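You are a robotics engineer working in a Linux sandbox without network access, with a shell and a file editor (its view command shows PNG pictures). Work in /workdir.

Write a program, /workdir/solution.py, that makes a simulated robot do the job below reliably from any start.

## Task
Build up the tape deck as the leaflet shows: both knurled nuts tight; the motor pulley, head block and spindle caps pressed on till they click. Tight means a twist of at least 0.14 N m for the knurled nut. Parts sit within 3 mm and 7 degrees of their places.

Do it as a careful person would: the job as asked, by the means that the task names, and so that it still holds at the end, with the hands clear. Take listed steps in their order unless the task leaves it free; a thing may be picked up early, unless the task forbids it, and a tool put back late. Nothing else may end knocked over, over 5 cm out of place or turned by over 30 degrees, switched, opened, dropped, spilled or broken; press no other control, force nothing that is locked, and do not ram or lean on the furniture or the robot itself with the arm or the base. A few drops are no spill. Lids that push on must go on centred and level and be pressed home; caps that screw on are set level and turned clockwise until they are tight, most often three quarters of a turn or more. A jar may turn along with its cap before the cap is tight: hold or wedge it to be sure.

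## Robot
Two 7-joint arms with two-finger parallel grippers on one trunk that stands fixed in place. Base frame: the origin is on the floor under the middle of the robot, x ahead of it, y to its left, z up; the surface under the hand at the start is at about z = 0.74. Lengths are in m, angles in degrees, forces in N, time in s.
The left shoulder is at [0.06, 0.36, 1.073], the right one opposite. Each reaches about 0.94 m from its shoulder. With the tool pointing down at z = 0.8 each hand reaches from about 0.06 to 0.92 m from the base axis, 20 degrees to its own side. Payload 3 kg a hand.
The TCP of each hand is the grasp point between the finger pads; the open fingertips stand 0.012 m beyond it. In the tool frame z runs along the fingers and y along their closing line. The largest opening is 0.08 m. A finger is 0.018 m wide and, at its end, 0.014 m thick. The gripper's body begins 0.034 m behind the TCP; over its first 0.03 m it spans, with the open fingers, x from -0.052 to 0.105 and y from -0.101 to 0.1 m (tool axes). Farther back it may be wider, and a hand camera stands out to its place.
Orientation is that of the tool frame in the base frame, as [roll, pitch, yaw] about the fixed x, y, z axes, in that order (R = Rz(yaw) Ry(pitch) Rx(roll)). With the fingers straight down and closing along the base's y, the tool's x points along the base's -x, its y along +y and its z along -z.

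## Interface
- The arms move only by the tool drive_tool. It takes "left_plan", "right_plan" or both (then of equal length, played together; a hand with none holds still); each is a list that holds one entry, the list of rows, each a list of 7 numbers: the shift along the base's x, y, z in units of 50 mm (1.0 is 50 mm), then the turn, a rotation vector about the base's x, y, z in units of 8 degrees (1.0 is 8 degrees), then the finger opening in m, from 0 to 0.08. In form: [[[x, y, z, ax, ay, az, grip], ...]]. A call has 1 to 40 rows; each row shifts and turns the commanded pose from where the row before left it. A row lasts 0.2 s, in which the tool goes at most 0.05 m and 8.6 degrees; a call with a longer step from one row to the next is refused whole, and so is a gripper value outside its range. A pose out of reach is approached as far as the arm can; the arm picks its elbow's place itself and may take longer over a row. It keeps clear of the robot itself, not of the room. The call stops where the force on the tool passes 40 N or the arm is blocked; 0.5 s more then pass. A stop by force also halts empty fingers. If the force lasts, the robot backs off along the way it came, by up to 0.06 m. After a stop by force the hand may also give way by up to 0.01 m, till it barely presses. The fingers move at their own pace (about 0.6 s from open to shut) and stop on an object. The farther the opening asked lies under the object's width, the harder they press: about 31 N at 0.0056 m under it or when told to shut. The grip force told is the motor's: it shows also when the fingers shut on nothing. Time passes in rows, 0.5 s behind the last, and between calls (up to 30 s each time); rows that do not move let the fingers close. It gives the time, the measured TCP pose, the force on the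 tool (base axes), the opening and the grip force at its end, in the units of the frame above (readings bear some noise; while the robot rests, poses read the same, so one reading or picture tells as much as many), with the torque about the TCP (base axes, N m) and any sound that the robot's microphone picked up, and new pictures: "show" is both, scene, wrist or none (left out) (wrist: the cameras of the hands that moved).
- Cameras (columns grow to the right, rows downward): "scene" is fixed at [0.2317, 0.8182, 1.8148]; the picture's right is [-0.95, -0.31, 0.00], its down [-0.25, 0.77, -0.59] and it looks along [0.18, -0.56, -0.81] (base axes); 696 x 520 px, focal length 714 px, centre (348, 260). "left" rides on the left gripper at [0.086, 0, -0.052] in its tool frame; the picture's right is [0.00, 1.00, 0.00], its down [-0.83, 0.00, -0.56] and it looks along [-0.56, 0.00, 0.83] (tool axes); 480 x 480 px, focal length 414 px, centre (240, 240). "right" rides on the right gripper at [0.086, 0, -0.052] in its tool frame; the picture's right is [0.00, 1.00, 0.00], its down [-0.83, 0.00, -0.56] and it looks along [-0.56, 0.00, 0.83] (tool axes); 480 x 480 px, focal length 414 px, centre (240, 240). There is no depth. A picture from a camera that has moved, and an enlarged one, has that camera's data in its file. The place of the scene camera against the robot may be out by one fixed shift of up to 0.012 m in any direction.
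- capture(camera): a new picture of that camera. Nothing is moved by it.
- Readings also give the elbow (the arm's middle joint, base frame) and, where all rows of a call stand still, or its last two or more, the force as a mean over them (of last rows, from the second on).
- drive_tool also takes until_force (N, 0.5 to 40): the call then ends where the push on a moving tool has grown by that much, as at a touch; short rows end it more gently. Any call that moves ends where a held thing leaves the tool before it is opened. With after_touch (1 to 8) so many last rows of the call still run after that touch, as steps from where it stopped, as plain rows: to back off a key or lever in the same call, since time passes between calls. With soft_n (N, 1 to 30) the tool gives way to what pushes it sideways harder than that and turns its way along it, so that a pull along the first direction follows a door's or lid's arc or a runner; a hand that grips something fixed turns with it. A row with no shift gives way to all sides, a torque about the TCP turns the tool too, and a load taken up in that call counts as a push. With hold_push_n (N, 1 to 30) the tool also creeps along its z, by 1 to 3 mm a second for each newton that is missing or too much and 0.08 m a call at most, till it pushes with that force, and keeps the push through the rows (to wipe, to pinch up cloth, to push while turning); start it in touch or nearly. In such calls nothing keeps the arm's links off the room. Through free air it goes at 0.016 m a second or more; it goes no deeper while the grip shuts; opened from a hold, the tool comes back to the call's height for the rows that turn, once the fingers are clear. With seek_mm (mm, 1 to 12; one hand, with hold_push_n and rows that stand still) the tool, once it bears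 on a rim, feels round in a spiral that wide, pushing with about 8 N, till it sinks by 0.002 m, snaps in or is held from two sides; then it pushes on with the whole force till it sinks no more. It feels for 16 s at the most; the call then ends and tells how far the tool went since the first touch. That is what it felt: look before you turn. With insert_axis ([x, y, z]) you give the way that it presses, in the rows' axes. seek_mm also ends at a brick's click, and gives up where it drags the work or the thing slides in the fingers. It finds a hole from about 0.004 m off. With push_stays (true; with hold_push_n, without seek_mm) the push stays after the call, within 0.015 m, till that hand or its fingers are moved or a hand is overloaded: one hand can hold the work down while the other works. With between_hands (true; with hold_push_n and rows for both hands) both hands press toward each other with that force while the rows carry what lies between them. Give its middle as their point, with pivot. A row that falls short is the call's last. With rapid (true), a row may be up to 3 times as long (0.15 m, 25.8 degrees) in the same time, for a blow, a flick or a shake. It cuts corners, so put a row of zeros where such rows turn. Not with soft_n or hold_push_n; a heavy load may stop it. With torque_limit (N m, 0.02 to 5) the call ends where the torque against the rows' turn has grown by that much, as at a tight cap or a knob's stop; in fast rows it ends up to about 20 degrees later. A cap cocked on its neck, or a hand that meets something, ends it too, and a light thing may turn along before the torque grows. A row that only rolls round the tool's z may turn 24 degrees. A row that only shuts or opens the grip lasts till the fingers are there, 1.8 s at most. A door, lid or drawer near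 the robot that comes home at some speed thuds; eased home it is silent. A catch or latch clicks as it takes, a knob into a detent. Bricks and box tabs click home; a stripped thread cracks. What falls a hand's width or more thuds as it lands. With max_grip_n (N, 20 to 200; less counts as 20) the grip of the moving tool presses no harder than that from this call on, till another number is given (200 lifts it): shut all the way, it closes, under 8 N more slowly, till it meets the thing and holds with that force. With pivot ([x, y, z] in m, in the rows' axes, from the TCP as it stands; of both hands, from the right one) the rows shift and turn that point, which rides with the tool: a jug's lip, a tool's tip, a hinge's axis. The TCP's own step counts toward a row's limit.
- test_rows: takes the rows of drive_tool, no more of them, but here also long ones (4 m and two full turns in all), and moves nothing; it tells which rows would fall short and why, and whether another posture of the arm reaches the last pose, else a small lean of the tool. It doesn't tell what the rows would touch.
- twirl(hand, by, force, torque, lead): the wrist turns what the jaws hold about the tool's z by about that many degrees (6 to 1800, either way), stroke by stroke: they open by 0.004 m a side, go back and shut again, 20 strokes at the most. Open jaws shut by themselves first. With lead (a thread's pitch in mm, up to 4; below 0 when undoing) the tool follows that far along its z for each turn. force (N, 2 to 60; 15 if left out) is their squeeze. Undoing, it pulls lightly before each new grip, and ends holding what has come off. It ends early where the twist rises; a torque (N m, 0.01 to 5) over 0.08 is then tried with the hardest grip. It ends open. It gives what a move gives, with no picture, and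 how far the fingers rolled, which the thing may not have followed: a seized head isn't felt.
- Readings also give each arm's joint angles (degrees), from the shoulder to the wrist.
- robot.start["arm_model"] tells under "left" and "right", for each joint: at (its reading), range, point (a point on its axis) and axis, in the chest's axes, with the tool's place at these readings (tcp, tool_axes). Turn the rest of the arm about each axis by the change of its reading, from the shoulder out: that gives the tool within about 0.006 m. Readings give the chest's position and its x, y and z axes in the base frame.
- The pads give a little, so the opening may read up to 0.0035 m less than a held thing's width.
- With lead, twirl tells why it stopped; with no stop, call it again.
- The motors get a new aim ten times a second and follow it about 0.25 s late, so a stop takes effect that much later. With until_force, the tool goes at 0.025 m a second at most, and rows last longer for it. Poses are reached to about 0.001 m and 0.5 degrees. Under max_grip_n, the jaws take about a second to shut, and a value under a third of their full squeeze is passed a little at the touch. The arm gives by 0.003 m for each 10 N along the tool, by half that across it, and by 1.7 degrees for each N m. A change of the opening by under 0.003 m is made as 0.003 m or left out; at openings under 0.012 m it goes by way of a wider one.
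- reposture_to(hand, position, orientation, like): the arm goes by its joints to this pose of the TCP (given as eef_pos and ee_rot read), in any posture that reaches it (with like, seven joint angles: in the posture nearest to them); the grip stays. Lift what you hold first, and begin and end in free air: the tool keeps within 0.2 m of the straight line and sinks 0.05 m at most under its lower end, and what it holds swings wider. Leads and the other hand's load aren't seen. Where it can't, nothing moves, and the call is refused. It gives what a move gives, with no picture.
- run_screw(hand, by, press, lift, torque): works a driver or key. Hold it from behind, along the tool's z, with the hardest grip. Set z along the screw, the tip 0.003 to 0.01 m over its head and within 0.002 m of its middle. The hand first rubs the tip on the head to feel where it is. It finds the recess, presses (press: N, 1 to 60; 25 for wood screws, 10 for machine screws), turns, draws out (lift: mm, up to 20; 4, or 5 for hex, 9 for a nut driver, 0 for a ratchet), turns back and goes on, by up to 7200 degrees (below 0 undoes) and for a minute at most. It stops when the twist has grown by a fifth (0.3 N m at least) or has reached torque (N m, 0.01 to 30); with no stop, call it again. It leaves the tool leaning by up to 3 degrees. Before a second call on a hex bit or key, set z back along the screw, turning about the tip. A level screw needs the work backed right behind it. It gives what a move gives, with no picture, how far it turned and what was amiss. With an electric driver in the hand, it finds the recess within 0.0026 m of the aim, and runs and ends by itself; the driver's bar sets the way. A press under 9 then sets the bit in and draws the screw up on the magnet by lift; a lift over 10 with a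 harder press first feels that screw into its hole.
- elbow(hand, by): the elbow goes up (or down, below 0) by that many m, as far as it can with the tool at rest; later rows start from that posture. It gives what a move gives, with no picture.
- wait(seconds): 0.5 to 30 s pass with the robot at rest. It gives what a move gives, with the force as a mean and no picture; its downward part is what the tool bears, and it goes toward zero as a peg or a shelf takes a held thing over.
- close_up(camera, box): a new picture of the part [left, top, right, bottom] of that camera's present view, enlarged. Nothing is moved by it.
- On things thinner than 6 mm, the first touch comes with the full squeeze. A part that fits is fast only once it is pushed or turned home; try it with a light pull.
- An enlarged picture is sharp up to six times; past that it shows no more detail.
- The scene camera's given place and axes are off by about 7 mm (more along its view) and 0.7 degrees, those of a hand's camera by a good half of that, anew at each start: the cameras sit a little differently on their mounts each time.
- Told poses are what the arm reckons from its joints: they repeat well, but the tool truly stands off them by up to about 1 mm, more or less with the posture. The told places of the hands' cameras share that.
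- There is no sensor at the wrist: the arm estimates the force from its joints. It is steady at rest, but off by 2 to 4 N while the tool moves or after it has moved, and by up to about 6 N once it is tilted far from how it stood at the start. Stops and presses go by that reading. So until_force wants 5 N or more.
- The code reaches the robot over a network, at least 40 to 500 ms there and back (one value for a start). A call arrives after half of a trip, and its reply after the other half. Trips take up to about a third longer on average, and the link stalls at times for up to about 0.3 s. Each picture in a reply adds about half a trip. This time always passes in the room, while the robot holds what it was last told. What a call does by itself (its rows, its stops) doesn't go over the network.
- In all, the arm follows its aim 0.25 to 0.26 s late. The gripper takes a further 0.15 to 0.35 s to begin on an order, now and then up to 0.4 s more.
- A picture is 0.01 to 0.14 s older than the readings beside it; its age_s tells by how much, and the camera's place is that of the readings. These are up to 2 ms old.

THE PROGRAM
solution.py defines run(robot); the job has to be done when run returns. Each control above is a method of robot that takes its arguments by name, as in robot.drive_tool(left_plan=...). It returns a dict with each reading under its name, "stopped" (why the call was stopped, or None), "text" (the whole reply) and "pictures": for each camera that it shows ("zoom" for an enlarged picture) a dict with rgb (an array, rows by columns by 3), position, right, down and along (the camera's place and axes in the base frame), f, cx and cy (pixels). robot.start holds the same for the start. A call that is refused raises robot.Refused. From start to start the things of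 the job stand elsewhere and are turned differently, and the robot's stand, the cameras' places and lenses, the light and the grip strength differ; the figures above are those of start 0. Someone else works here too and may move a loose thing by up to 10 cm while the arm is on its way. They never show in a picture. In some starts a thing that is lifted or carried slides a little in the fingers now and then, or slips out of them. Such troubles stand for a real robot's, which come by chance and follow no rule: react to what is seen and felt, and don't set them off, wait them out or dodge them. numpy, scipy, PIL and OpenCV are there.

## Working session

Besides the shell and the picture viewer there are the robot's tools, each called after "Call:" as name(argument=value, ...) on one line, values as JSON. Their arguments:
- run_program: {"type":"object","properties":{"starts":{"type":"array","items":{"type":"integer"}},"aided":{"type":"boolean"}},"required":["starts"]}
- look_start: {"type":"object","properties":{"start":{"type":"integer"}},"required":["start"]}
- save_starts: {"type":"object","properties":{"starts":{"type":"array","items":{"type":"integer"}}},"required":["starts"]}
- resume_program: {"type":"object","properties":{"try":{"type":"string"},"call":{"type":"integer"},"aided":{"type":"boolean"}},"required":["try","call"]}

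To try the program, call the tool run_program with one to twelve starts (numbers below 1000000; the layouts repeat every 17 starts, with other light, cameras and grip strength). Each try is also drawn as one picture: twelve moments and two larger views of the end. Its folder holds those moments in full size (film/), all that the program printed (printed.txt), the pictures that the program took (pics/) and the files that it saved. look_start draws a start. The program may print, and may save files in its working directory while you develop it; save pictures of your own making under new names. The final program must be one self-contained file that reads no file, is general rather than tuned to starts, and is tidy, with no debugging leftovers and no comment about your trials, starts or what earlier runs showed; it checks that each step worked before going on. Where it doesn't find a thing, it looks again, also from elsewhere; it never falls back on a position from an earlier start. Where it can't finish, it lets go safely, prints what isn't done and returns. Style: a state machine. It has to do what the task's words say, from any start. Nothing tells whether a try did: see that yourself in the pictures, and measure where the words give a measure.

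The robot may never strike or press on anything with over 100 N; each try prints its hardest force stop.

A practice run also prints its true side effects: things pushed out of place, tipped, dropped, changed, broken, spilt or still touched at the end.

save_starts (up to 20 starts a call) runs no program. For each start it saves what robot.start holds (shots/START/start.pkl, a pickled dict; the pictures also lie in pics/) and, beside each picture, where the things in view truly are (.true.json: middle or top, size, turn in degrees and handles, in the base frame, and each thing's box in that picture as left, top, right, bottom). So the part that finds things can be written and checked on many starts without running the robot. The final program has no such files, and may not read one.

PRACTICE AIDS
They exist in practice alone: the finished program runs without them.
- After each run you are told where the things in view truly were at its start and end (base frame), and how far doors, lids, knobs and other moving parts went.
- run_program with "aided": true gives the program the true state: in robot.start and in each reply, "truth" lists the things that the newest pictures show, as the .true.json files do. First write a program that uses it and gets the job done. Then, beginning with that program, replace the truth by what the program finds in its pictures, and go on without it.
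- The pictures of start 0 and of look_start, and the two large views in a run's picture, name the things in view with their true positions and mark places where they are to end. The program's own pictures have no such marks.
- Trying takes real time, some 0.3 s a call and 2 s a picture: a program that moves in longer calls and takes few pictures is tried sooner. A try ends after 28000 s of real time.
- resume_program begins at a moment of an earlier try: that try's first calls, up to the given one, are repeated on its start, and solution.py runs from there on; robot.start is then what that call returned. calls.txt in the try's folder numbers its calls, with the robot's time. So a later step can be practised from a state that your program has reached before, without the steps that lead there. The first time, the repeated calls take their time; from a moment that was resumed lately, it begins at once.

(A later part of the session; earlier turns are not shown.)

Call:
run_program(starts=[55,62,63,54,58,59,61,65,67,52,51,64])

```text
start 55: the program ran to its end; ended at 1427 s after 715 calls; force stops 0; side effects: none; picture: runs/023_start55/film.png
truly, at the start (base frame, m): tape deck middle [0.515, 0.087, 0.785], turned 25.0 degrees; brass flywheel middle [0.376, -0.096, 0.771], turned -128.0 degrees; idler wheel middle [0.393, -0.212, 0.76], turned -117.0 degrees; reel table middle [0.509, -0.15, 0.763], turned -170.0 degrees; guide roller middle [0.571, -0.196, 0.759], turned 47.0 degrees; reel table middle [0.605, -0.128, 0.763], turned -90.0 degrees; guide roller middle [0.558, -0.266, 0.747], turned 14.0 degrees; head plate middle [0.525, 0.375, 0.775], turned -1.0 degrees; pinch roller middle [0.661, 0.335, 0.759], turned -79.0 degrees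; motor pulley middle [0.493, -0.206, 0.758], turned 162.0 degrees; spindle cap middle [0.661, -0.285, 0.749], turned -179.0 degrees; spindle cap middle [0.638, -0.18, 0.758], turned 122.0 degrees; head block middle [0.384, 0.333, 0.76], turned -21.0 degrees; knurled nut middle [0.596, 0.296, 0.757], turned 13.0 degrees; knurled nut middle [0.666, 0.221, 0.747], turned 28.0 degrees; wheel board middle [0.54, -0.17, 0.748], turned -90.0 degrees
truly, at the end (base frame, m): tape deck middle [0.514, 0.087, 0.785], turned 24.0 degrees; brass flywheel middle [0.551, 0.059, 0.801], turned 21.0 degrees; idler wheel middle [0.532, 0.101, 0.79], turned -122.0 degrees; reel table middle [0.416, 0.099, 0.807], turned 136.0 degrees; guide roller middle [0.413, 0.037, 0.812], turned 21.0 degrees; reel table middle [0.57, 0.169, 0.807], turned -105.0 degrees; guide roller middle [0.619, 0.13, 0.812], turned -35.0 degrees; head plate middle [0.534, 0.043, 0.811], turned 25.0 degrees; pinch roller middle [0.557, 0.044, 0.812], turned -154.0 degrees; motor pulley middle [0.521, 0.125, 0.791], turned -10.0 degrees; spindle cap middle [0.57, 0.169, 0.828], turned -14.0 degrees; spindle cap middle [0.416, 0.1, 0.828], turned 26.0 degrees; head block middle [0.501, 0.038, 0.814], turned 24.0 degrees; knurled nut middle [0.613, 0.079, 0.81], turned 135.0 degrees; knurled nut middle [0.456, 0.008, 0.81], turned -173.0 degrees
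The tape deck is built up.

start 62: the program ran to its end; ended at 1261 s after 647 calls; force stops 0; side effects: none; picture: runs/023_start62/film.png
truly, at the start (base frame, m): tape deck middle [0.56, -0.02, 0.785], turned -90.0 degrees; brass flywheel middle [0.376, -0.225, 0.771], turned -80.0 degrees; idler wheel middle [0.432, -0.297, 0.76], turned -146.0 degrees; reel table middle [0.656, -0.348, 0.763], turned 117.0 degrees; guide roller middle [0.613, -0.353, 0.759], turned -131.0 degrees; reel table middle [0.637, -0.206, 0.763], turned -23.0 degrees; guide roller middle [0.583, -0.298, 0.759], turned -107.0 degrees; head plate middle [0.544, 0.266, 0.775], turned -2.0 degrees; pinch roller middle [0.619, 0.207, 0.759], turned -52.0 degrees; motor pulley middle [0.694, -0.283, 0.758], turned -100.0 degrees; spindle cap middle [0.456, -0.242, 0.758], turned 135.0 degrees; spindle cap middle [0.557, -0.33, 0.758], turned -86.0 degrees; head block middle [0.363, 0.204, 0.751], turned -72.0 degrees; knurled nut middle [0.398, 0.277, 0.757], turned -58.0 degrees; knurled nut middle [0.548, 0.197, 0.757], turned 136.0 degrees; deck parts board middle [0.543, 0.231, 0.751], turned -92.0 degrees
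truly, at the end (base frame, m): tape deck middle [0.559, -0.02, 0.785], turned -90.0 degrees; brass flywheel middle [0.519, -0.042, 0.801], turned 51.0 degrees; idler wheel middle [0.565, -0.041, 0.79], turned -26.0 degrees; reel table middle [0.611, -0.104, 0.807], turned 68.0 degrees; guide roller middle [0.556, -0.133, 0.812], turned -117.0 degrees; reel table middle [0.611, 0.064, 0.807], turned -58.0 degrees; guide roller middle [0.556, 0.093, 0.812], turned -138.0 degrees; head plate middle [0.511, -0.019, 0.811], turned -90.0 degrees; pinch roller middle [0.503, -0.041, 0.812], turned 17.0 degrees; motor pulley middle [0.591, -0.042, 0.791], turned 179.0 degrees; spindle cap middle [0.611, 0.064, 0.828], turned -176.0 degrees; spindle cap middle [0.611, -0.104, 0.828], turned -108.0 degrees; head block middle [0.52, 0.013, 0.814], turned -90.0 degrees; knurled nut middle [0.511, -0.106, 0.81], turned 154.0 degrees; knurled nut middle [0.511, 0.066, 0.81], turned -151.0 degrees
The tape deck is built up.

start 63: the program ran to its end; ended at 1893 s after 870 calls; force stops 0; side effects: none; picture: runs/023_start63/film.png
truly, at the start (base frame, m): tape deck middle [0.642, 0.14, 0.785], turned -12.0 degrees; brass flywheel middle [0.479, -0.035, 0.771], turned -130.0 degrees; idler wheel middle [0.785, -0.201, 0.757], turned 31.0 degrees; reel table middle [0.647, -0.073, 0.763], turned 147.0 degrees; guide roller middle [0.523, -0.095, 0.759], turned 110.0 degrees; reel table middle [0.724, -0.067, 0.763], turned 4.0 degrees; guide roller middle [0.682, -0.164, 0.759], turned -92.0 degrees; head plate middle [0.64, 0.415, 0.775], turned 0.0 degrees; pinch roller middle [0.765, 0.322, 0.759], turned 2.0 degrees; motor pulley middle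 [0.556, -0.186, 0.758], turned 160.0 degrees; spindle cap middle [0.641, -0.243, 0.747], turned -83.0 degrees; spindle cap middle [0.591, -0.237, 0.747], turned -175.0 degrees; head block middle [0.516, 0.286, 0.757], turned 89.0 degrees; knurled nut middle [0.612, 0.298, 0.757], turned -167.0 degrees; knurled nut middle [0.708, 0.493, 0.749], turned -3.0 degrees; putty tin middle [0.72, -0.375, 0.757], turned -100.0 degrees
truly, at the end (base frame, m): tape deck middle [0.642, 0.14, 0.785], turned -12.0 degrees; brass flywheel middle [0.655, 0.096, 0.801], turned -155.0 degrees; idler wheel middle [0.664, 0.141, 0.79], turned -158.0 degrees; reel table middle [0.571, 0.208, 0.807], turned -34.0 degrees; guide roller middle [0.531, 0.161, 0.812], turned 21.0 degrees; reel table middle [0.735, 0.173, 0.807], turned -179.0 degrees; guide roller middle [0.751, 0.113, 0.812], turned -64.0 degrees; head plate middle [0.632, 0.093, 0.811], turned -12.0 degrees; pinch roller middle [0.651, 0.081, 0.812], turned -42.0 degrees; motor pulley middle [0.67, 0.167, 0.791], turned -34.0 degrees; spindle cap middle [0.735, 0.173, 0.828], turned 4.0 degrees; spindle cap middle [0.571, 0.209, 0.828], turned -121.0 degrees; head block middle [0.602, 0.108, 0.814], turned -12.0 degrees; knurled nut middle [0.548, 0.111, 0.81], turned 20.0 degrees; knurled nut middle [0.716, 0.075, 0.81], turned -111.0 degrees
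fit: the part has slipped out of the fingers
The tape deck is built up.

start 54: the program ran to its end; ended at 1330 s after 680 calls; force stops 0; side effects: none; picture: runs/023_start54/film.png
truly, at the start (base frame, m): tape deck middle [0.632, -0.015, 0.785], turned -24.0 degrees; brass flywheel middle [0.51, -0.247, 0.773], turned 39.0 degrees; idler wheel middle [0.539, -0.317, 0.76], turned -92.0 degrees; reel table middle [0.6, -0.198, 0.763], turned -92.0 degrees; guide roller middle [0.705, -0.17, 0.747], turned 89.0 degrees; reel table middle [0.717, -0.236, 0.763], turned -92.0 degrees; guide roller middle [0.765, -0.29, 0.759], turned -83.0 degrees; head plate middle [0.632, 0.261, 0.775], turned -4.0 degrees; pinch roller middle [0.727, 0.205, 0.759], turned -151.0 degrees; motor pulley middle [0.699, -0.292, 0.758], turned 163.0 degrees; spindle cap middle [0.72, -0.426, 0.747], turned 119.0 degrees; spindle cap middle [0.62, -0.335, 0.758], turned -137.0 degrees; head block middle [0.521, 0.125, 0.751], turned -155.0 degrees; knurled nut middle [0.488, 0.26, 0.757], turned 58.0 degrees; knurled nut middle [0.666, 0.155, 0.757], turned -44.0 degrees; deck parts board middle [0.63, 0.226, 0.751], turned -94.0 degrees
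truly, at the end (base frame, m): tape deck middle [0.631, -0.016, 0.785], turned -25.0 degrees; brass flywheel middle [0.634, -0.062, 0.801], turned -22.0 degrees; idler wheel middle [0.653, -0.02, 0.79], turned -106.0 degrees; reel table middle [0.576, 0.066, 0.807], turned -37.0 degrees; guide roller middle [0.527, 0.028, 0.812], turned -128.0 degrees; reel table middle [0.729, -0.004, 0.807], turned -66.0 degrees; guide roller middle [0.732, -0.066, 0.812], turned -112.0 degrees; head plate middle [0.61, -0.06, 0.811], turned -25.0 degrees; pinch roller middle [0.627, -0.077, 0.812], turned 125.0 degrees; motor pulley middle [0.664, 0.004, 0.791], turned -57.0 degrees; spindle cap middle [0.729, -0.004, 0.828], turned 117.0 degrees; spindle cap middle [0.576, 0.066, 0.828], turned -51.0 degrees; head block middle [0.585, -0.038, 0.814], turned -25.0 degrees; knurled nut middle [0.689, -0.096, 0.81], turned 56.0 degrees; knurled nut middle [0.533, -0.024, 0.81], turned -96.0 degrees
The tape deck is built up.

start 58: the program ran to its end; ended at 1167 s after 619 calls; force stops 0; side effects: none; picture: runs/023_start58/film.png
truly, at the start (base frame, m): tape deck middle [0.557, 0.088, 0.785], turned -92.0 degrees; brass flywheel middle [0.422, -0.075, 0.771], turned -89.0 degrees; idler wheel middle [0.388, -0.244, 0.76], turned -67.0 degrees; reel table middle [0.491, -0.123, 0.763], turned -180.0 degrees; guide roller middle [0.604, -0.235, 0.759], turned -139.0 degrees; reel table middle [0.605, -0.128, 0.763], turned -90.0 degrees; guide roller middle [0.656, -0.09, 0.759], turned 33.0 degrees; head plate middle [0.54, 0.365, 0.775], turned 0.0 degrees; pinch roller middle [0.65, 0.313, 0.759], turned 170.0 degrees; motor pulley middle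 [0.559, -0.141, 0.758], turned -113.0 degrees; spindle cap middle [0.681, -0.208, 0.758], turned 124.0 degrees; spindle cap middle [0.632, -0.179, 0.758], turned 154.0 degrees; head block middle [0.386, 0.358, 0.76], turned 135.0 degrees; knurled nut middle [0.625, 0.273, 0.757], turned -117.0 degrees; knurled nut middle [0.663, 0.246, 0.757], turned -123.0 degrees; deck parts board middle [0.54, 0.33, 0.751], turned -90.0 degrees
truly, at the end (base frame, m): tape deck middle [0.557, 0.088, 0.785], turned -92.0 degrees; brass flywheel middle [0.516, 0.067, 0.801], turned -134.0 degrees; idler wheel middle [0.562, 0.065, 0.79], turned 0.0 degrees; reel table middle [0.606, 0.002, 0.807], turned -162.0 degrees; guide roller middle [0.55, -0.025, 0.812], turned 176.0 degrees; reel table middle [0.612, 0.169, 0.807], turned -2.0 degrees; guide roller middle [0.558, 0.2, 0.812], turned 25.0 degrees; head plate middle [0.509, 0.089, 0.811], turned -92.0 degrees; pinch roller middle [0.5, 0.068, 0.812], turned -142.0 degrees; motor pulley middle [0.589, 0.064, 0.791], turned 173.0 degrees; spindle cap middle [0.606, 0.002, 0.828], turned 143.0 degrees; spindle cap middle [0.612, 0.17, 0.828], turned -180.0 degrees; head block middle [0.519, 0.121, 0.814], turned -92.0 degrees; knurled nut middle [0.512, 0.175, 0.81], turned 176.0 degrees; knurled nut middle [0.506, 0.003, 0.81], turned -25.0 degrees
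The tape deck is built up.

start 59: the program ran to its end; ended at 1294 s after 707 calls; force stops 0; side effects: none; picture: runs/023_start59/film.png
truly, at the start (base frame, m): tape deck middle [0.592, 0.103, 0.785], turned -172.0 degrees; brass flywheel middle [0.646, -0.119, 0.773], turned 42.0 degrees; idler wheel middle [0.429, -0.193, 0.758], turned 51.0 degrees; reel table middle [0.563, -0.056, 0.763], turned 83.0 degrees; guide roller middle [0.739, -0.167, 0.759], turned -159.0 degrees; reel table middle [0.623, -0.202, 0.763], turned -68.0 degrees; guide roller middle [0.726, -0.041, 0.759], turned -31.0 degrees; head plate middle [0.589, 0.406, 0.775], turned -6.0 degrees; pinch roller middle [0.546, 0.298, 0.759], turned -163.0 degrees; motor pulley middle [0.492, -0.213, 0.752], turned -94.0 degrees; spindle cap middle [0.445, -0.132, 0.758], turned 135.0 degrees; spindle cap middle [0.571, -0.127, 0.758], turned -169.0 degrees; head block middle [0.561, 0.352, 0.76], turned -24.0 degrees; knurled nut middle [0.445, 0.348, 0.757], turned -153.0 degrees; knurled nut middle [0.466, 0.432, 0.757], turned -126.0 degrees; wheel board middle [0.59, -0.12, 0.748], turned -90.0 degrees
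truly, at the end (base frame, m): tape deck middle [0.592, 0.103, 0.785], turned -172.0 degrees; brass flywheel middle [0.565, 0.14, 0.801], turned 10.0 degrees; idler wheel middle [0.571, 0.093, 0.79], turned 157.0 degrees; reel table middle [0.682, 0.063, 0.807], turned 166.0 degrees; guide roller middle [0.48, 0.09, 0.812], turned -49.0 degrees; reel table middle [0.516, 0.039, 0.807], turned -70.0 degrees; guide roller middle [0.703, 0.122, 0.812], turned -23.0 degrees; head plate middle [0.586, 0.151, 0.811], turned -172.0 degrees; pinch roller middle [0.563, 0.155, 0.812], turned 75.0 degrees; motor pulley middle [0.575, 0.068, 0.791], turned -103.0 degrees; spindle cap middle [0.516, 0.04, 0.828], turned -167.0 degrees; spindle cap middle [0.682, 0.063, 0.828], turned -121.0 degrees; head block middle [0.619, 0.146, 0.814], turned -172.0 degrees; knurled nut middle [0.67, 0.163, 0.81], turned -35.0 degrees; knurled nut middle [0.5, 0.138, 0.81], turned -18.0 degrees
pick: the motor pulley has moved
inspect: the motor pulley is not where it was seen
The tape deck is built up.

start 61: the program ran to its end; ended at 594 s after 604 calls; force stops 0; side effects: none; picture: runs/023_start61/film.png
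truly, at the start (base frame, m): tape deck middle [0.45, -0.013, 0.785], turned 35.0 degrees; brass flywheel middle [0.324, -0.211, 0.773], turned -119.0 degrees; idler wheel middle [0.278, -0.296, 0.757], turned -173.0 degrees; reel table middle [0.42, -0.228, 0.763], turned -90.0 degrees; guide roller middle [0.381, -0.292, 0.759], turned -148.0 degrees; reel table middle [0.396, -0.361, 0.762], turned -53.0 degrees; guide roller middle [0.515, -0.243, 0.759], turned -179.0 degrees; head plate middle [0.44, 0.265, 0.775], turned 0.0 degrees; pinch roller middle [0.385, 0.207, 0.759], turned -10.0 degrees; motor pulley middle [0.559, -0.158, 0.748], turned 128.0 degrees; spindle cap middle [0.303, -0.398, 0.747], turned 80.0 degrees; spindle cap middle [0.608, -0.35, 0.747], turned 82.0 degrees; head block middle [0.575, 0.23, 0.76], turned 64.0 degrees; knurled nut middle [0.435, 0.202, 0.757], turned -134.0 degrees; knurled nut middle [0.389, 0.167, 0.757], turned -169.0 degrees; putty tin middle [0.52, -0.525, 0.757], turned -100.0 degrees
truly, at the end (base frame, m): tape deck middle [0.45, -0.013, 0.785], turned 35.0 degrees; brass flywheel middle [0.491, -0.033, 0.801], turned -54.0 degrees; idler wheel middle [0.278, -0.296, 0.757], turned -173.0 degrees; reel table middle [0.42, -0.228, 0.763], turned -90.0 degrees; guide roller middle [0.381, -0.292, 0.759], turned -148.0 degrees; reel table middle [0.396, -0.361, 0.762], turned -53.0 degrees; guide roller middle [0.515, -0.243, 0.759], turned -179.0 degrees; head plate middle [0.44, 0.265, 0.775], turned 0.0 degrees; pinch roller middle [0.385, 0.207, 0.759], turned -10.0 degrees; motor pulley middle [0.449, 0.026, 0.791], turned 65.0 degrees; spindle cap middle [0.303, -0.398, 0.747], turned 80.0 degrees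; spindle cap middle [0.608, -0.35, 0.747], turned 82.0 degrees; head block middle [0.575, 0.23, 0.76], turned 64.0 degrees; knurled nut middle [0.435, 0.202, 0.757], turned -134.0 degrees; knurled nut middle [0.389, 0.167, 0.757], turned -169.0 degrees; putty tin middle [0.52, -0.525, 0.757], turned -100.0 degrees
pick: the left arm finds no way
pick: the left arm finds no way
pick: the left arm finds no way
pick: the left arm finds no way
pick: the left arm finds no way
pick: the left arm finds no way
pick: the left arm finds no way
pick: the left arm finds no way
pick: the left arm finds no way
pick: the left arm finds no way
pick: the left arm finds no way
pick: the left arm finds no way
pick: the left arm finds no way
pick: the left arm finds no way
pick: the left arm finds no way
Not done: idler wheel, head plate, knurled nut, knurled nut, pinch roller, head block, guide roller, guide roller, reel table, reel table, spindle cap, spindle cap

start 65: the program ran to its end; ended at 1365 s after 724 calls; force stops 0; side effects: none; picture: runs/023_start65/film.png
truly, at the start (base frame, m): tape deck middle [0.522, 0.081, 0.785], turned -92.0 degrees; brass flywheel middle [0.335, -0.188, 0.773], turned -109.0 degrees; idler wheel middle [0.419, -0.261, 0.758], turned 169.0 degrees; reel table middle [0.493, -0.095, 0.763], turned -111.0 degrees; guide roller middle [0.522, -0.148, 0.759], turned -70.0 degrees; reel table middle [0.385, -0.09, 0.763], turned -11.0 degrees; guide roller middle [0.637, -0.227, 0.759], turned 106.0 degrees; head plate middle [0.481, 0.362, 0.775], turned -2.0 degrees; pinch roller middle [0.603, 0.263, 0.759], turned 113.0 degrees; motor pulley middle [0.625, -0.089, 0.758], turned 169.0 degrees; spindle cap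 middle [0.525, -0.198, 0.758], turned -84.0 degrees; spindle cap middle [0.623, -0.156, 0.758], turned -77.0 degrees; head block middle [0.452, 0.273, 0.76], turned -173.0 degrees; knurled nut middle [0.396, 0.289, 0.757], turned 152.0 degrees; knurled nut middle [0.351, 0.25, 0.757], turned -154.0 degrees; wheel board middle [0.489, -0.166, 0.748], turned -88.0 degrees
truly, at the end (base frame, m): tape deck middle [0.521, 0.081, 0.785], turned -92.0 degrees; brass flywheel middle [0.481, 0.06, 0.801], turned -135.0 degrees; idler wheel middle [0.527, 0.059, 0.79], turned -75.0 degrees; reel table middle [0.576, 0.164, 0.807], turned -113.0 degrees; guide roller middle [0.522, 0.194, 0.812], turned -18.0 degrees; reel table middle [0.571, -0.004, 0.807], turned -83.0 degrees; guide roller middle [0.516, -0.032, 0.812], turned 51.0 degrees; head plate middle [0.474, 0.083, 0.811], turned -92.0 degrees; pinch roller middle [0.465, 0.061, 0.812], turned 171.0 degrees; motor pulley middle [0.553, 0.058, 0.791], turned 180.0 degrees; spindle cap middle [0.571, -0.004, 0.828], turned -65.0 degrees; spindle cap middle [0.576, 0.164, 0.828], turned -109.0 degrees; head block middle [0.484, 0.114, 0.814], turned -92.0 degrees; knurled nut middle [0.476, 0.168, 0.81], turned -16.0 degrees; knurled nut middle [0.471, -0.004, 0.81], turned -152.0 degrees
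pick: the idler wheel has moved
inspect: the idler wheel is not where it was seen
The tape deck is built up.

start 67: the program ran to its end; ended at 1686 s after 990 calls; force stops 0; side effects: none; picture: runs/023_start67/film.png
truly, at the start (base frame, m): tape deck middle [0.466, -0.032, 0.785], turned -91.0 degrees; brass flywheel middle [0.3, -0.228, 0.773], turned -120.0 degrees; idler wheel middle [0.323, -0.362, 0.758], turned -154.0 degrees; reel table middle [0.463, -0.258, 0.763], turned 175.0 degrees; guide roller middle [0.559, -0.293, 0.759], turned 98.0 degrees; reel table middle [0.4, -0.361, 0.761], turned -177.0 degrees; guide roller middle [0.261, -0.301, 0.747], turned -99.0 degrees; head plate middle [0.43, 0.266, 0.775], turned 5.0 degrees; pinch roller middle [0.291, 0.218, 0.759], turned -79.0 degrees; motor pulley middle [0.56, -0.226, 0.758], turned 101.0 degrees; spindle cap middle [0.465, -0.348, 0.758], turned 19.0 degrees; spindle cap middle [0.637, -0.312, 0.747], turned -87.0 degrees; head block middle [0.47, 0.141, 0.758], turned -52.0 degrees; knurled nut middle [0.349, 0.204, 0.757], turned 125.0 degrees; knurled nut middle [0.56, 0.262, 0.757], turned -39.0 degrees; tape deck leaflet middle [0.721, 0.087, 0.873], turned -89.0 degrees
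truly, at the end (base frame, m): tape deck middle [0.466, -0.032, 0.785], turned -91.0 degrees; brass flywheel middle [0.426, -0.053, 0.801], turned -91.0 degrees; idler wheel middle [0.472, -0.054, 0.79], turned -157.0 degrees; reel table middle [0.52, 0.051, 0.807], turned 144.0 degrees; guide roller middle [0.466, 0.081, 0.812], turned 51.0 degrees; reel table middle [0.516, -0.117, 0.807], turned 121.0 degrees; guide roller middle [0.46, -0.145, 0.812], turned -138.0 degrees; head plate middle [0.418, -0.031, 0.811], turned -91.0 degrees; pinch roller middle [0.41, -0.053, 0.812], turned 138.0 degrees; motor pulley middle [0.498, -0.055, 0.791], turned 169.0 degrees; spindle cap middle [0.516, -0.117, 0.828], turned -70.0 degrees; spindle cap middle [0.52, 0.051, 0.828], turned -142.0 degrees; head block middle [0.428, 0.001, 0.814], turned -91.0 degrees; knurled nut middle [0.42, 0.055, 0.81], turned -36.0 degrees; knurled nut middle [0.416, -0.117, 0.81], turned -75.0 degrees; putty tin middle [0.52, -0.525, 0.757], turned -100.0 degrees
pick: the left arm finds no way
pick: the left arm finds no way
set_down: the left arm finds no way
set_down: the left arm finds no way
set_down: the left arm finds no way
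set_down: the left arm finds no way
set_down: the left arm finds no way
set_down: the left arm finds no way
set_down: the left arm finds no way
set_down: the left arm finds no way
set_down: the left arm finds no way
set_down: the left arm finds no way
The tape deck is built up.

start 52: the program ran to its end; ended at 1539 s after 880 calls; force stops 0; side effects: none; picture: runs/023_start52/film.png
truly, at the start (base frame, m): tape deck middle [0.48, 0.136, 0.785], turned 176.0 degrees; brass flywheel middle [0.351, -0.039, 0.773], turned 63.0 degrees; idler wheel middle [0.373, -0.133, 0.76], turned -140.0 degrees; reel table middle [0.475, -0.061, 0.763], turned -89.0 degrees; guide roller middle [0.63, -0.151, 0.759], turned 71.0 degrees; reel table middle [0.611, -0.034, 0.763], turned -172.0 degrees; guide roller middle [0.653, -0.205, 0.747], turned -171.0 degrees; head plate middle [0.49, 0.415, 0.775], turned 0.0 degrees; pinch roller middle [0.626, 0.347, 0.759], turned 70.0 degrees; motor pulley middle [0.457, -0.117, 0.758], turned 96.0 degrees; spindle cap middle [0.491, -0.134, 0.758], turned -94.0 degrees; spindle cap middle [0.538, -0.137, 0.758], turned -117.0 degrees; head block middle [0.643, 0.287, 0.758], turned -96.0 degrees; knurled nut middle [0.37, 0.321, 0.757], turned 75.0 degrees; knurled nut middle [0.322, 0.387, 0.749], turned -94.0 degrees; wheel board middle [0.495, -0.103, 0.748], turned -89.0 degrees
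truly, at the end (base frame, m): tape deck middle [0.48, 0.136, 0.785], turned 176.0 degrees; brass flywheel middle [0.461, 0.177, 0.801], turned 130.0 degrees; idler wheel middle [0.458, 0.131, 0.79], turned -173.0 degrees; reel table middle [0.392, 0.089, 0.807], turned -173.0 degrees; guide roller middle [0.593, 0.131, 0.812], turned 143.0 degrees; reel table middle [0.56, 0.078, 0.807], turned -6.0 degrees; guide roller middle [0.367, 0.146, 0.812], turned -160.0 degrees; head plate middle [0.483, 0.184, 0.811], turned 176.0 degrees; pinch roller middle [0.462, 0.193, 0.812], turned -64.0 degrees; motor pulley middle [0.455, 0.105, 0.791], turned -94.0 degrees; spindle cap middle [0.392, 0.089, 0.828], turned -176.0 degrees; head block middle [0.515, 0.173, 0.814], turned 176.0 degrees; knurled nut middle [0.397, 0.189, 0.81], turned 82.0 degrees
pick: the right arm finds no way
pick: the right arm finds no way
pick: the right arm finds no way
pick: the right arm finds no way
pick: the right arm finds no way
pick: the right arm finds no way
The tape deck is built up.

start 51: the program ran to its end; ended at 1294 s after 630 calls; force stops 0; side effects: none; picture: runs/023_start51/film.png
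truly, at the start (base frame, m): tape deck middle [0.485, 0.085, 0.785], turned 157.0 degrees; brass flywheel middle [0.335, -0.131, 0.773], turned -35.0 degrees; idler wheel middle [0.345, -0.248, 0.76], turned 84.0 degrees; reel table middle [0.44, -0.15, 0.763], turned -164.0 degrees; guide roller middle [0.625, -0.235, 0.759], turned 6.0 degrees; reel table middle [0.582, -0.148, 0.763], turned -113.0 degrees; guide roller middle [0.41, -0.092, 0.759], turned -70.0 degrees; head plate middle [0.485, 0.369, 0.775], turned -2.0 degrees; pinch roller middle [0.624, 0.249, 0.759], turned -43.0 degrees; motor pulley middle [0.596, -0.089, 0.758], turned -36.0 degrees; spindle cap middle [0.408, -0.293, 0.747], turned 2.0 degrees; spindle cap middle [0.511, -0.173, 0.758], turned -157.0 degrees; head block middle [0.491, 0.321, 0.76], turned 172.0 degrees; knurled nut middle [0.553, 0.25, 0.757], turned 72.0 degrees; knurled nut middle [0.468, 0.418, 0.757], turned 3.0 degrees; wheel board middle [0.477, -0.165, 0.748], turned -90.0 degrees
truly, at the end (base frame, m): tape deck middle [0.484, 0.085, 0.785], turned 157.0 degrees; brass flywheel middle [0.48, 0.13, 0.801], turned -17.0 degrees; idler wheel middle [0.462, 0.088, 0.79], turned 31.0 degrees; reel table middle [0.387, 0.07, 0.807], turned -69.0 degrees; guide roller middle [0.382, 0.132, 0.812], turned -32.0 degrees; reel table middle [0.541, 0.004, 0.807], turned -50.0 degrees; guide roller middle [0.59, 0.043, 0.812], turned -5.0 degrees; head plate middle [0.503, 0.129, 0.811], turned 157.0 degrees; pinch roller middle [0.487, 0.145, 0.812], turned -76.0 degrees; motor pulley middle [0.451, 0.064, 0.791], turned -12.0 degrees; spindle cap middle [0.387, 0.07, 0.828], turned -156.0 degrees; spindle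 cap middle [0.541, 0.004, 0.828], turned -148.0 degrees; head block middle [0.529, 0.108, 0.814], turned 157.0 degrees; knurled nut middle [0.582, 0.095, 0.81], turned 91.0 degrees; knurled nut middle [0.424, 0.163, 0.81], turned -97.0 degrees
The tape deck is built up.

start 64: the program ran to its end; ended at 1312 s after 703 calls; force stops 0; side effects: none; picture: runs/023_start64/film.png
truly, at the start (base frame, m): tape deck middle [0.661, 0.187, 0.785], turned -90.0 degrees; brass flywheel middle [0.581, -0.013, 0.773], turned -67.0 degrees; idler wheel middle [0.665, -0.04, 0.76], turned -5.0 degrees; reel table middle [0.492, -0.096, 0.763], turned -60.0 degrees; guide roller middle [0.635, -0.088, 0.759], turned 176.0 degrees; reel table middle [0.729, 0.008, 0.763], turned 131.0 degrees; guide roller middle [0.62, -0.156, 0.747], turned 95.0 degrees; head plate middle [0.618, 0.465, 0.775], turned 5.0 degrees; pinch roller middle [0.757, 0.373, 0.759], turned -73.0 degrees; motor pulley middle [0.568, -0.076, 0.758], turned -118.0 degrees; spindle cap middle [0.768, -0.112, 0.758], turned 110.0 degrees; spindle cap middle [0.77, -0.056, 0.758], turned 151.0 degrees; head block middle [0.642, 0.377, 0.76], turned -89.0 degrees; knurled nut middle [0.745, 0.415, 0.757], turned -49.0 degrees; knurled nut middle [0.573, 0.342, 0.757], turned -62.0 degrees; deck parts board middle [0.621, 0.431, 0.751], turned -85.0 degrees
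truly, at the end (base frame, m): tape deck middle [0.66, 0.187, 0.785], turned -90.0 degrees; brass flywheel middle [0.621, 0.165, 0.801], turned -27.0 degrees; idler wheel middle [0.667, 0.164, 0.79], turned 5.0 degrees; reel table middle [0.712, 0.103, 0.807], turned -80.0 degrees; guide roller middle [0.658, 0.299, 0.812], turned 129.0 degrees; reel table middle [0.712, 0.27, 0.807], turned 140.0 degrees; guide roller middle [0.657, 0.074, 0.812], turned -68.0 degrees; head plate middle [0.613, 0.187, 0.811], turned -90.0 degrees; pinch roller middle [0.605, 0.165, 0.812], turned 7.0 degrees; motor pulley middle [0.693, 0.165, 0.791], turned -89.0 degrees; spindle cap middle [0.712, 0.103, 0.828], turned -50.0 degrees; spindle cap middle [0.712, 0.271, 0.828], turned -19.0 degrees; head block middle [0.622, 0.219, 0.814], turned -90.0 degrees; knurled nut middle [0.612, 0.101, 0.81], turned 5.0 degrees; knurled nut middle [0.612, 0.273, 0.81], turned -8.0 degrees
The tape deck is built up.
```

```bash
cd /workdir/runs; for d in $(ls -d * | tail -12); do echo $d $(ls -t --time-style=full-iso -l $d/ck | tail -1 | awk '{print $7}' | cut -c1-8) $(stat -c %y $d/log.txt | cut -c12-19) $(grep "cpu" $d/log.txt | tail -1); done; sort -k3 -n /tmp/mem.log | tail -1
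```

```text
023_start51 09:22:35 09:55:57 call 627 cpu 127
023_start52 09:23:27 10:02:13 call 877 cpu 231
023_start54 09:22:34 09:58:20 call 678 cpu 157
023_start55 09:21:43 10:00:36 call 712 cpu 184
023_start58 09:23:18 09:54:47 call 617 cpu 117
023_start59 09:23:15 09:57:58 call 704 cpu 174
023_start61 09:22:25 09:45:04 call 604 cpu 122
023_start62 09:21:41 09:56:16 call 644 cpu 127
023_start63 09:21:42 10:05:26 call 867 cpu 222
023_start64 09:21:43 09:57:17 call 701 cpu 148
023_start65 09:23:23 09:57:56 call 722 cpu 168
023_start67 09:22:30 10:06:17 call 987 cpu 201
Mem:            3984        3905         161          13          84          79
```

```bash
cd /workdir; pkill -f "free -m" ; ls runs | tail -20; wc -l src/*.py; grep -v "^    " runs/023_start61/log.txt | tail -80
```

```text
016_start39
017_start13
018_start39
021_start39
022_start36
022_start43
022_start46
022_start49
023_start51
023_start52
023_start54
023_start55
023_start58
023_start59
023_start61
023_start62
023_start63
023_start64
023_start65
023_start67
   100 src/a_geom.py
   194 src/b_shape.py
   247 src/c_models.py
   217 src/d_fit.py
   292 src/e_search.py
    79 src/f_space.py
   384 src/g_arm.py
   245 src/h_bench.py
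   230 src/i_plan.py
   374 src/j_job.py
  2362 total
  grasp left lean 31.05 yaw 179.9 w 0.0138 0.0278 held [ 0.   0.  23.5] v -0.8104
TROUBLE the left arm finds no way
RECOVER t=343 idler wheel left [-38 -30   3 138   1  72 -36]
INSPECT t=349 idler wheel left [-38 -30   3 138   1  72 -36]
  closer 2 ((0.7836 0.9923)) ((idler  31 272) (idler  148 192) (idler  148 190) (idler  148 189))
  fine [ 280.516 -294.588  760.272] [-0.516  0.001  0.856] low 2.663
PICK t=357 idler wheel right [  18   -9   -1  162    0   27 -150]
  grasp left lean 31.09 yaw 179.8 w 0.0138 0.0278 held [ 0.   0.  23.5] v -2.311
TROUBLE the left arm finds no way
RECOVER t=366 idler wheel left [-38 -30   3 138   1  72 -36]
INSPECT t=372 idler wheel left [-38 -30   3 138   1  72 -36]
  closer 2 ((0.7839 0.9922)) ((idler  31 272) (idler  148 190) (idler  148 189) (idler  147 148))
  fine [ 280.395 -294.589  760.283] [-0.516  0.001  0.857] low 2.678
PICK t=380 idler wheel right [  15   -9    1  161    0   27 -150]
  grasp left lean 31.06 yaw 179.9 w 0.0138 0.0278 held [ 0.   0.  23.5] v -3.811
TROUBLE the left arm finds no way
RECOVER t=388 idler wheel left [-38 -30   3 138   1  72 -36]
INSPECT t=394 idler wheel left [-38 -30   3 138   1  72 -36]
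  closer 2 ((0.7808 0.9929)) ((idler  31 270) (idler  148 190) (idler  148 188) (idler  146 143))
  fine [ 280.428 -294.54   760.409] [-0.516  0.001  0.857] low 2.804
PICK t=401 idler wheel right [  14   -9    2  161    1   27 -150]
  grasp left lean 31.05 yaw 179.9 w 0.0138 0.0278 held [ 0.   0.  23.5] v -5.31
TROUBLE the left arm finds no way
RECOVER t=410 idler wheel left [-38 -30   3 138   1  72 -36]
INSPECT t=416 idler wheel left [-38 -30   3 138   1  72 -36]
  closer 2 ((0.7822 0.9918)) ((idler  31 271) (idler  148 188) (idler  148 188) (idler  146 144))
  fine [ 280.326 -294.475  760.333] [-0.516  0.001  0.857] low 2.728
PICK t=424 idler wheel right [  13   -9    4  161    1   28 -150]
  grasp left lean 31.06 yaw 179.8 w 0.0138 0.0278 held [ 0. -0. 22.] v -6.553
TROUBLE the left arm finds no way
RECOVER t=432 idler wheel left [-38 -30   3 138   1  72 -36]
INSPECT t=438 idler wheel left [-38 -30   3 138   1  72 -36]
  closer 2 ((0.7798 0.9925)) ((idler  31 269) (idler  148 190) (idler  148 190) (idler  148 188))
  fine [ 280.414 -294.652  760.252] [-0.516  0.001  0.856] low 2.645
PICK t=446 idler wheel right [  11   -9    5  161    2   28 -151]
  grasp left lean 31.08 yaw 179.9 w 0.0138 0.0278 held [ 0.   0.  23.5] v -8.311
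TROUBLE the left arm finds no way
RECOVER t=454 idler wheel left [-38 -30   3 138   1  72 -36]
INSPECT t=460 idler wheel left [-37 -30   3 138   1  72 -36]
  closer 2 ((0.786 0.9924)) ((idler  31 273) (idler  148 191) (idler  148 191) (idler  148 191))
  fine [ 280.423 -294.798  760.442] [-0.516  0.001  0.857] low 2.839
PICK t=468 idler wheel right [   9   -9    8  161    2   28 -151]
  grasp left lean 31.04 yaw 179.9 w 0.0138 0.0278 held [ 0.  -0.  23.5] v -9.811
TROUBLE the left arm finds no way
RECOVER t=476 idler wheel left [-37 -30   3 138   1  72 -36]
INSPECT t=482 idler wheel left [-37 -30   3 138   1  72 -36]
  closer 2 ((0.7871 0.9928)) ((idler  31 273) (idler  148 192) (idler  148 192) (idler  148 192))
  fine [ 280.424 -294.735  760.326] [-0.516  0.001  0.857] low 2.719
PICK t=490 idler wheel right [   8   -9    8  161    3   28 -152]
  grasp left lean 31.07 yaw 179.9 w 0.0138 0.0278 held [ 0.   0.  23.5] v -11.31
TROUBLE the left arm finds no way
RECOVER t=499 idler wheel left [-37 -30   3 138   1  72 -36]
INSPECT t=505 idler wheel left [-37 -30   2 138   1  72 -36]
  closer 2 ((0.7849 0.9927)) ((idler  31 272) (idler  148 190) (idler  148 190) (idler  148 190))
  fine [ 280.402 -294.66   760.338] [-0.516  0.001  0.857] low 2.732
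PICK t=513 idler wheel right [   6   -9   11  161    3   28 -152]
  grasp left lean 31.07 yaw 179.8 w 0.0138 0.0278 held [-0.   0.  23.5] v -12.81
TROUBLE the left arm finds no way
RECOVER t=522 idler wheel left [-37 -30   2 138   1  72 -36]
INSPECT t=527 idler wheel left [-37 -30   2 138   1  72 -36]
  closer 2 ((0.7815 0.9923)) ((idler  31 270) (idler  148 189) (idler  148 188) (idler  147 147))
  fine [ 280.289 -294.639  760.366] [-0.516  0.001  0.857] low 2.762
PICK t=535 idler wheel right [   5   -9   12  161    4   28 -152]
  grasp left lean 31.06 yaw 179.9 w 0.0138 0.0278 held [ 0.   0.  23.5] v -14.31
TROUBLE the left arm finds no way
RECOVER t=544 idler wheel left [-37 -30   2 138   1  72 -36]
INSPECT t=550 idler wheel left [-37 -30   2 138   1  72 -35]
  closer 2 ((0.7851 0.9932)) ((idler  31 273) (idler  148 189) (idler  148 187) (idler  148 183))
  fine [ 280.388 -294.48   760.374] [-0.516  0.001  0.857] low 2.77
PICK t=558 idler wheel right [   4   -9   13  161    5   28 -153]
  grasp left lean 31.05 yaw 179.9 w 0.0138 0.0278 held [ 0.   0.  23.5] v -15.81
TROUBLE the left arm finds no way
RECOVER t=567 idler wheel left [-37 -30   2 138   1  72 -35]
INSPECT t=572 idler wheel left [-37 -30   2 138   1  72 -35]
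  closer 2 ((0.7832 0.9917)) ((idler  31 271) (idler  148 190) (idler  148 188) (idler  146 146))
  fine [ 280.395 -294.73   760.236] [-0.516  0.001  0.857] low 2.63
PICK t=580 idler wheel right [   1  -10   16  161    6   28 -154]
  grasp left lean 31.07 yaw 179.9 w 0.0138 0.0278 held [ 0.  0. 22.] v -17.05
TROUBLE the left arm finds no way
LEAVE t=590 idler wheel left [-37 -30   2 138   1  72 -35]
```

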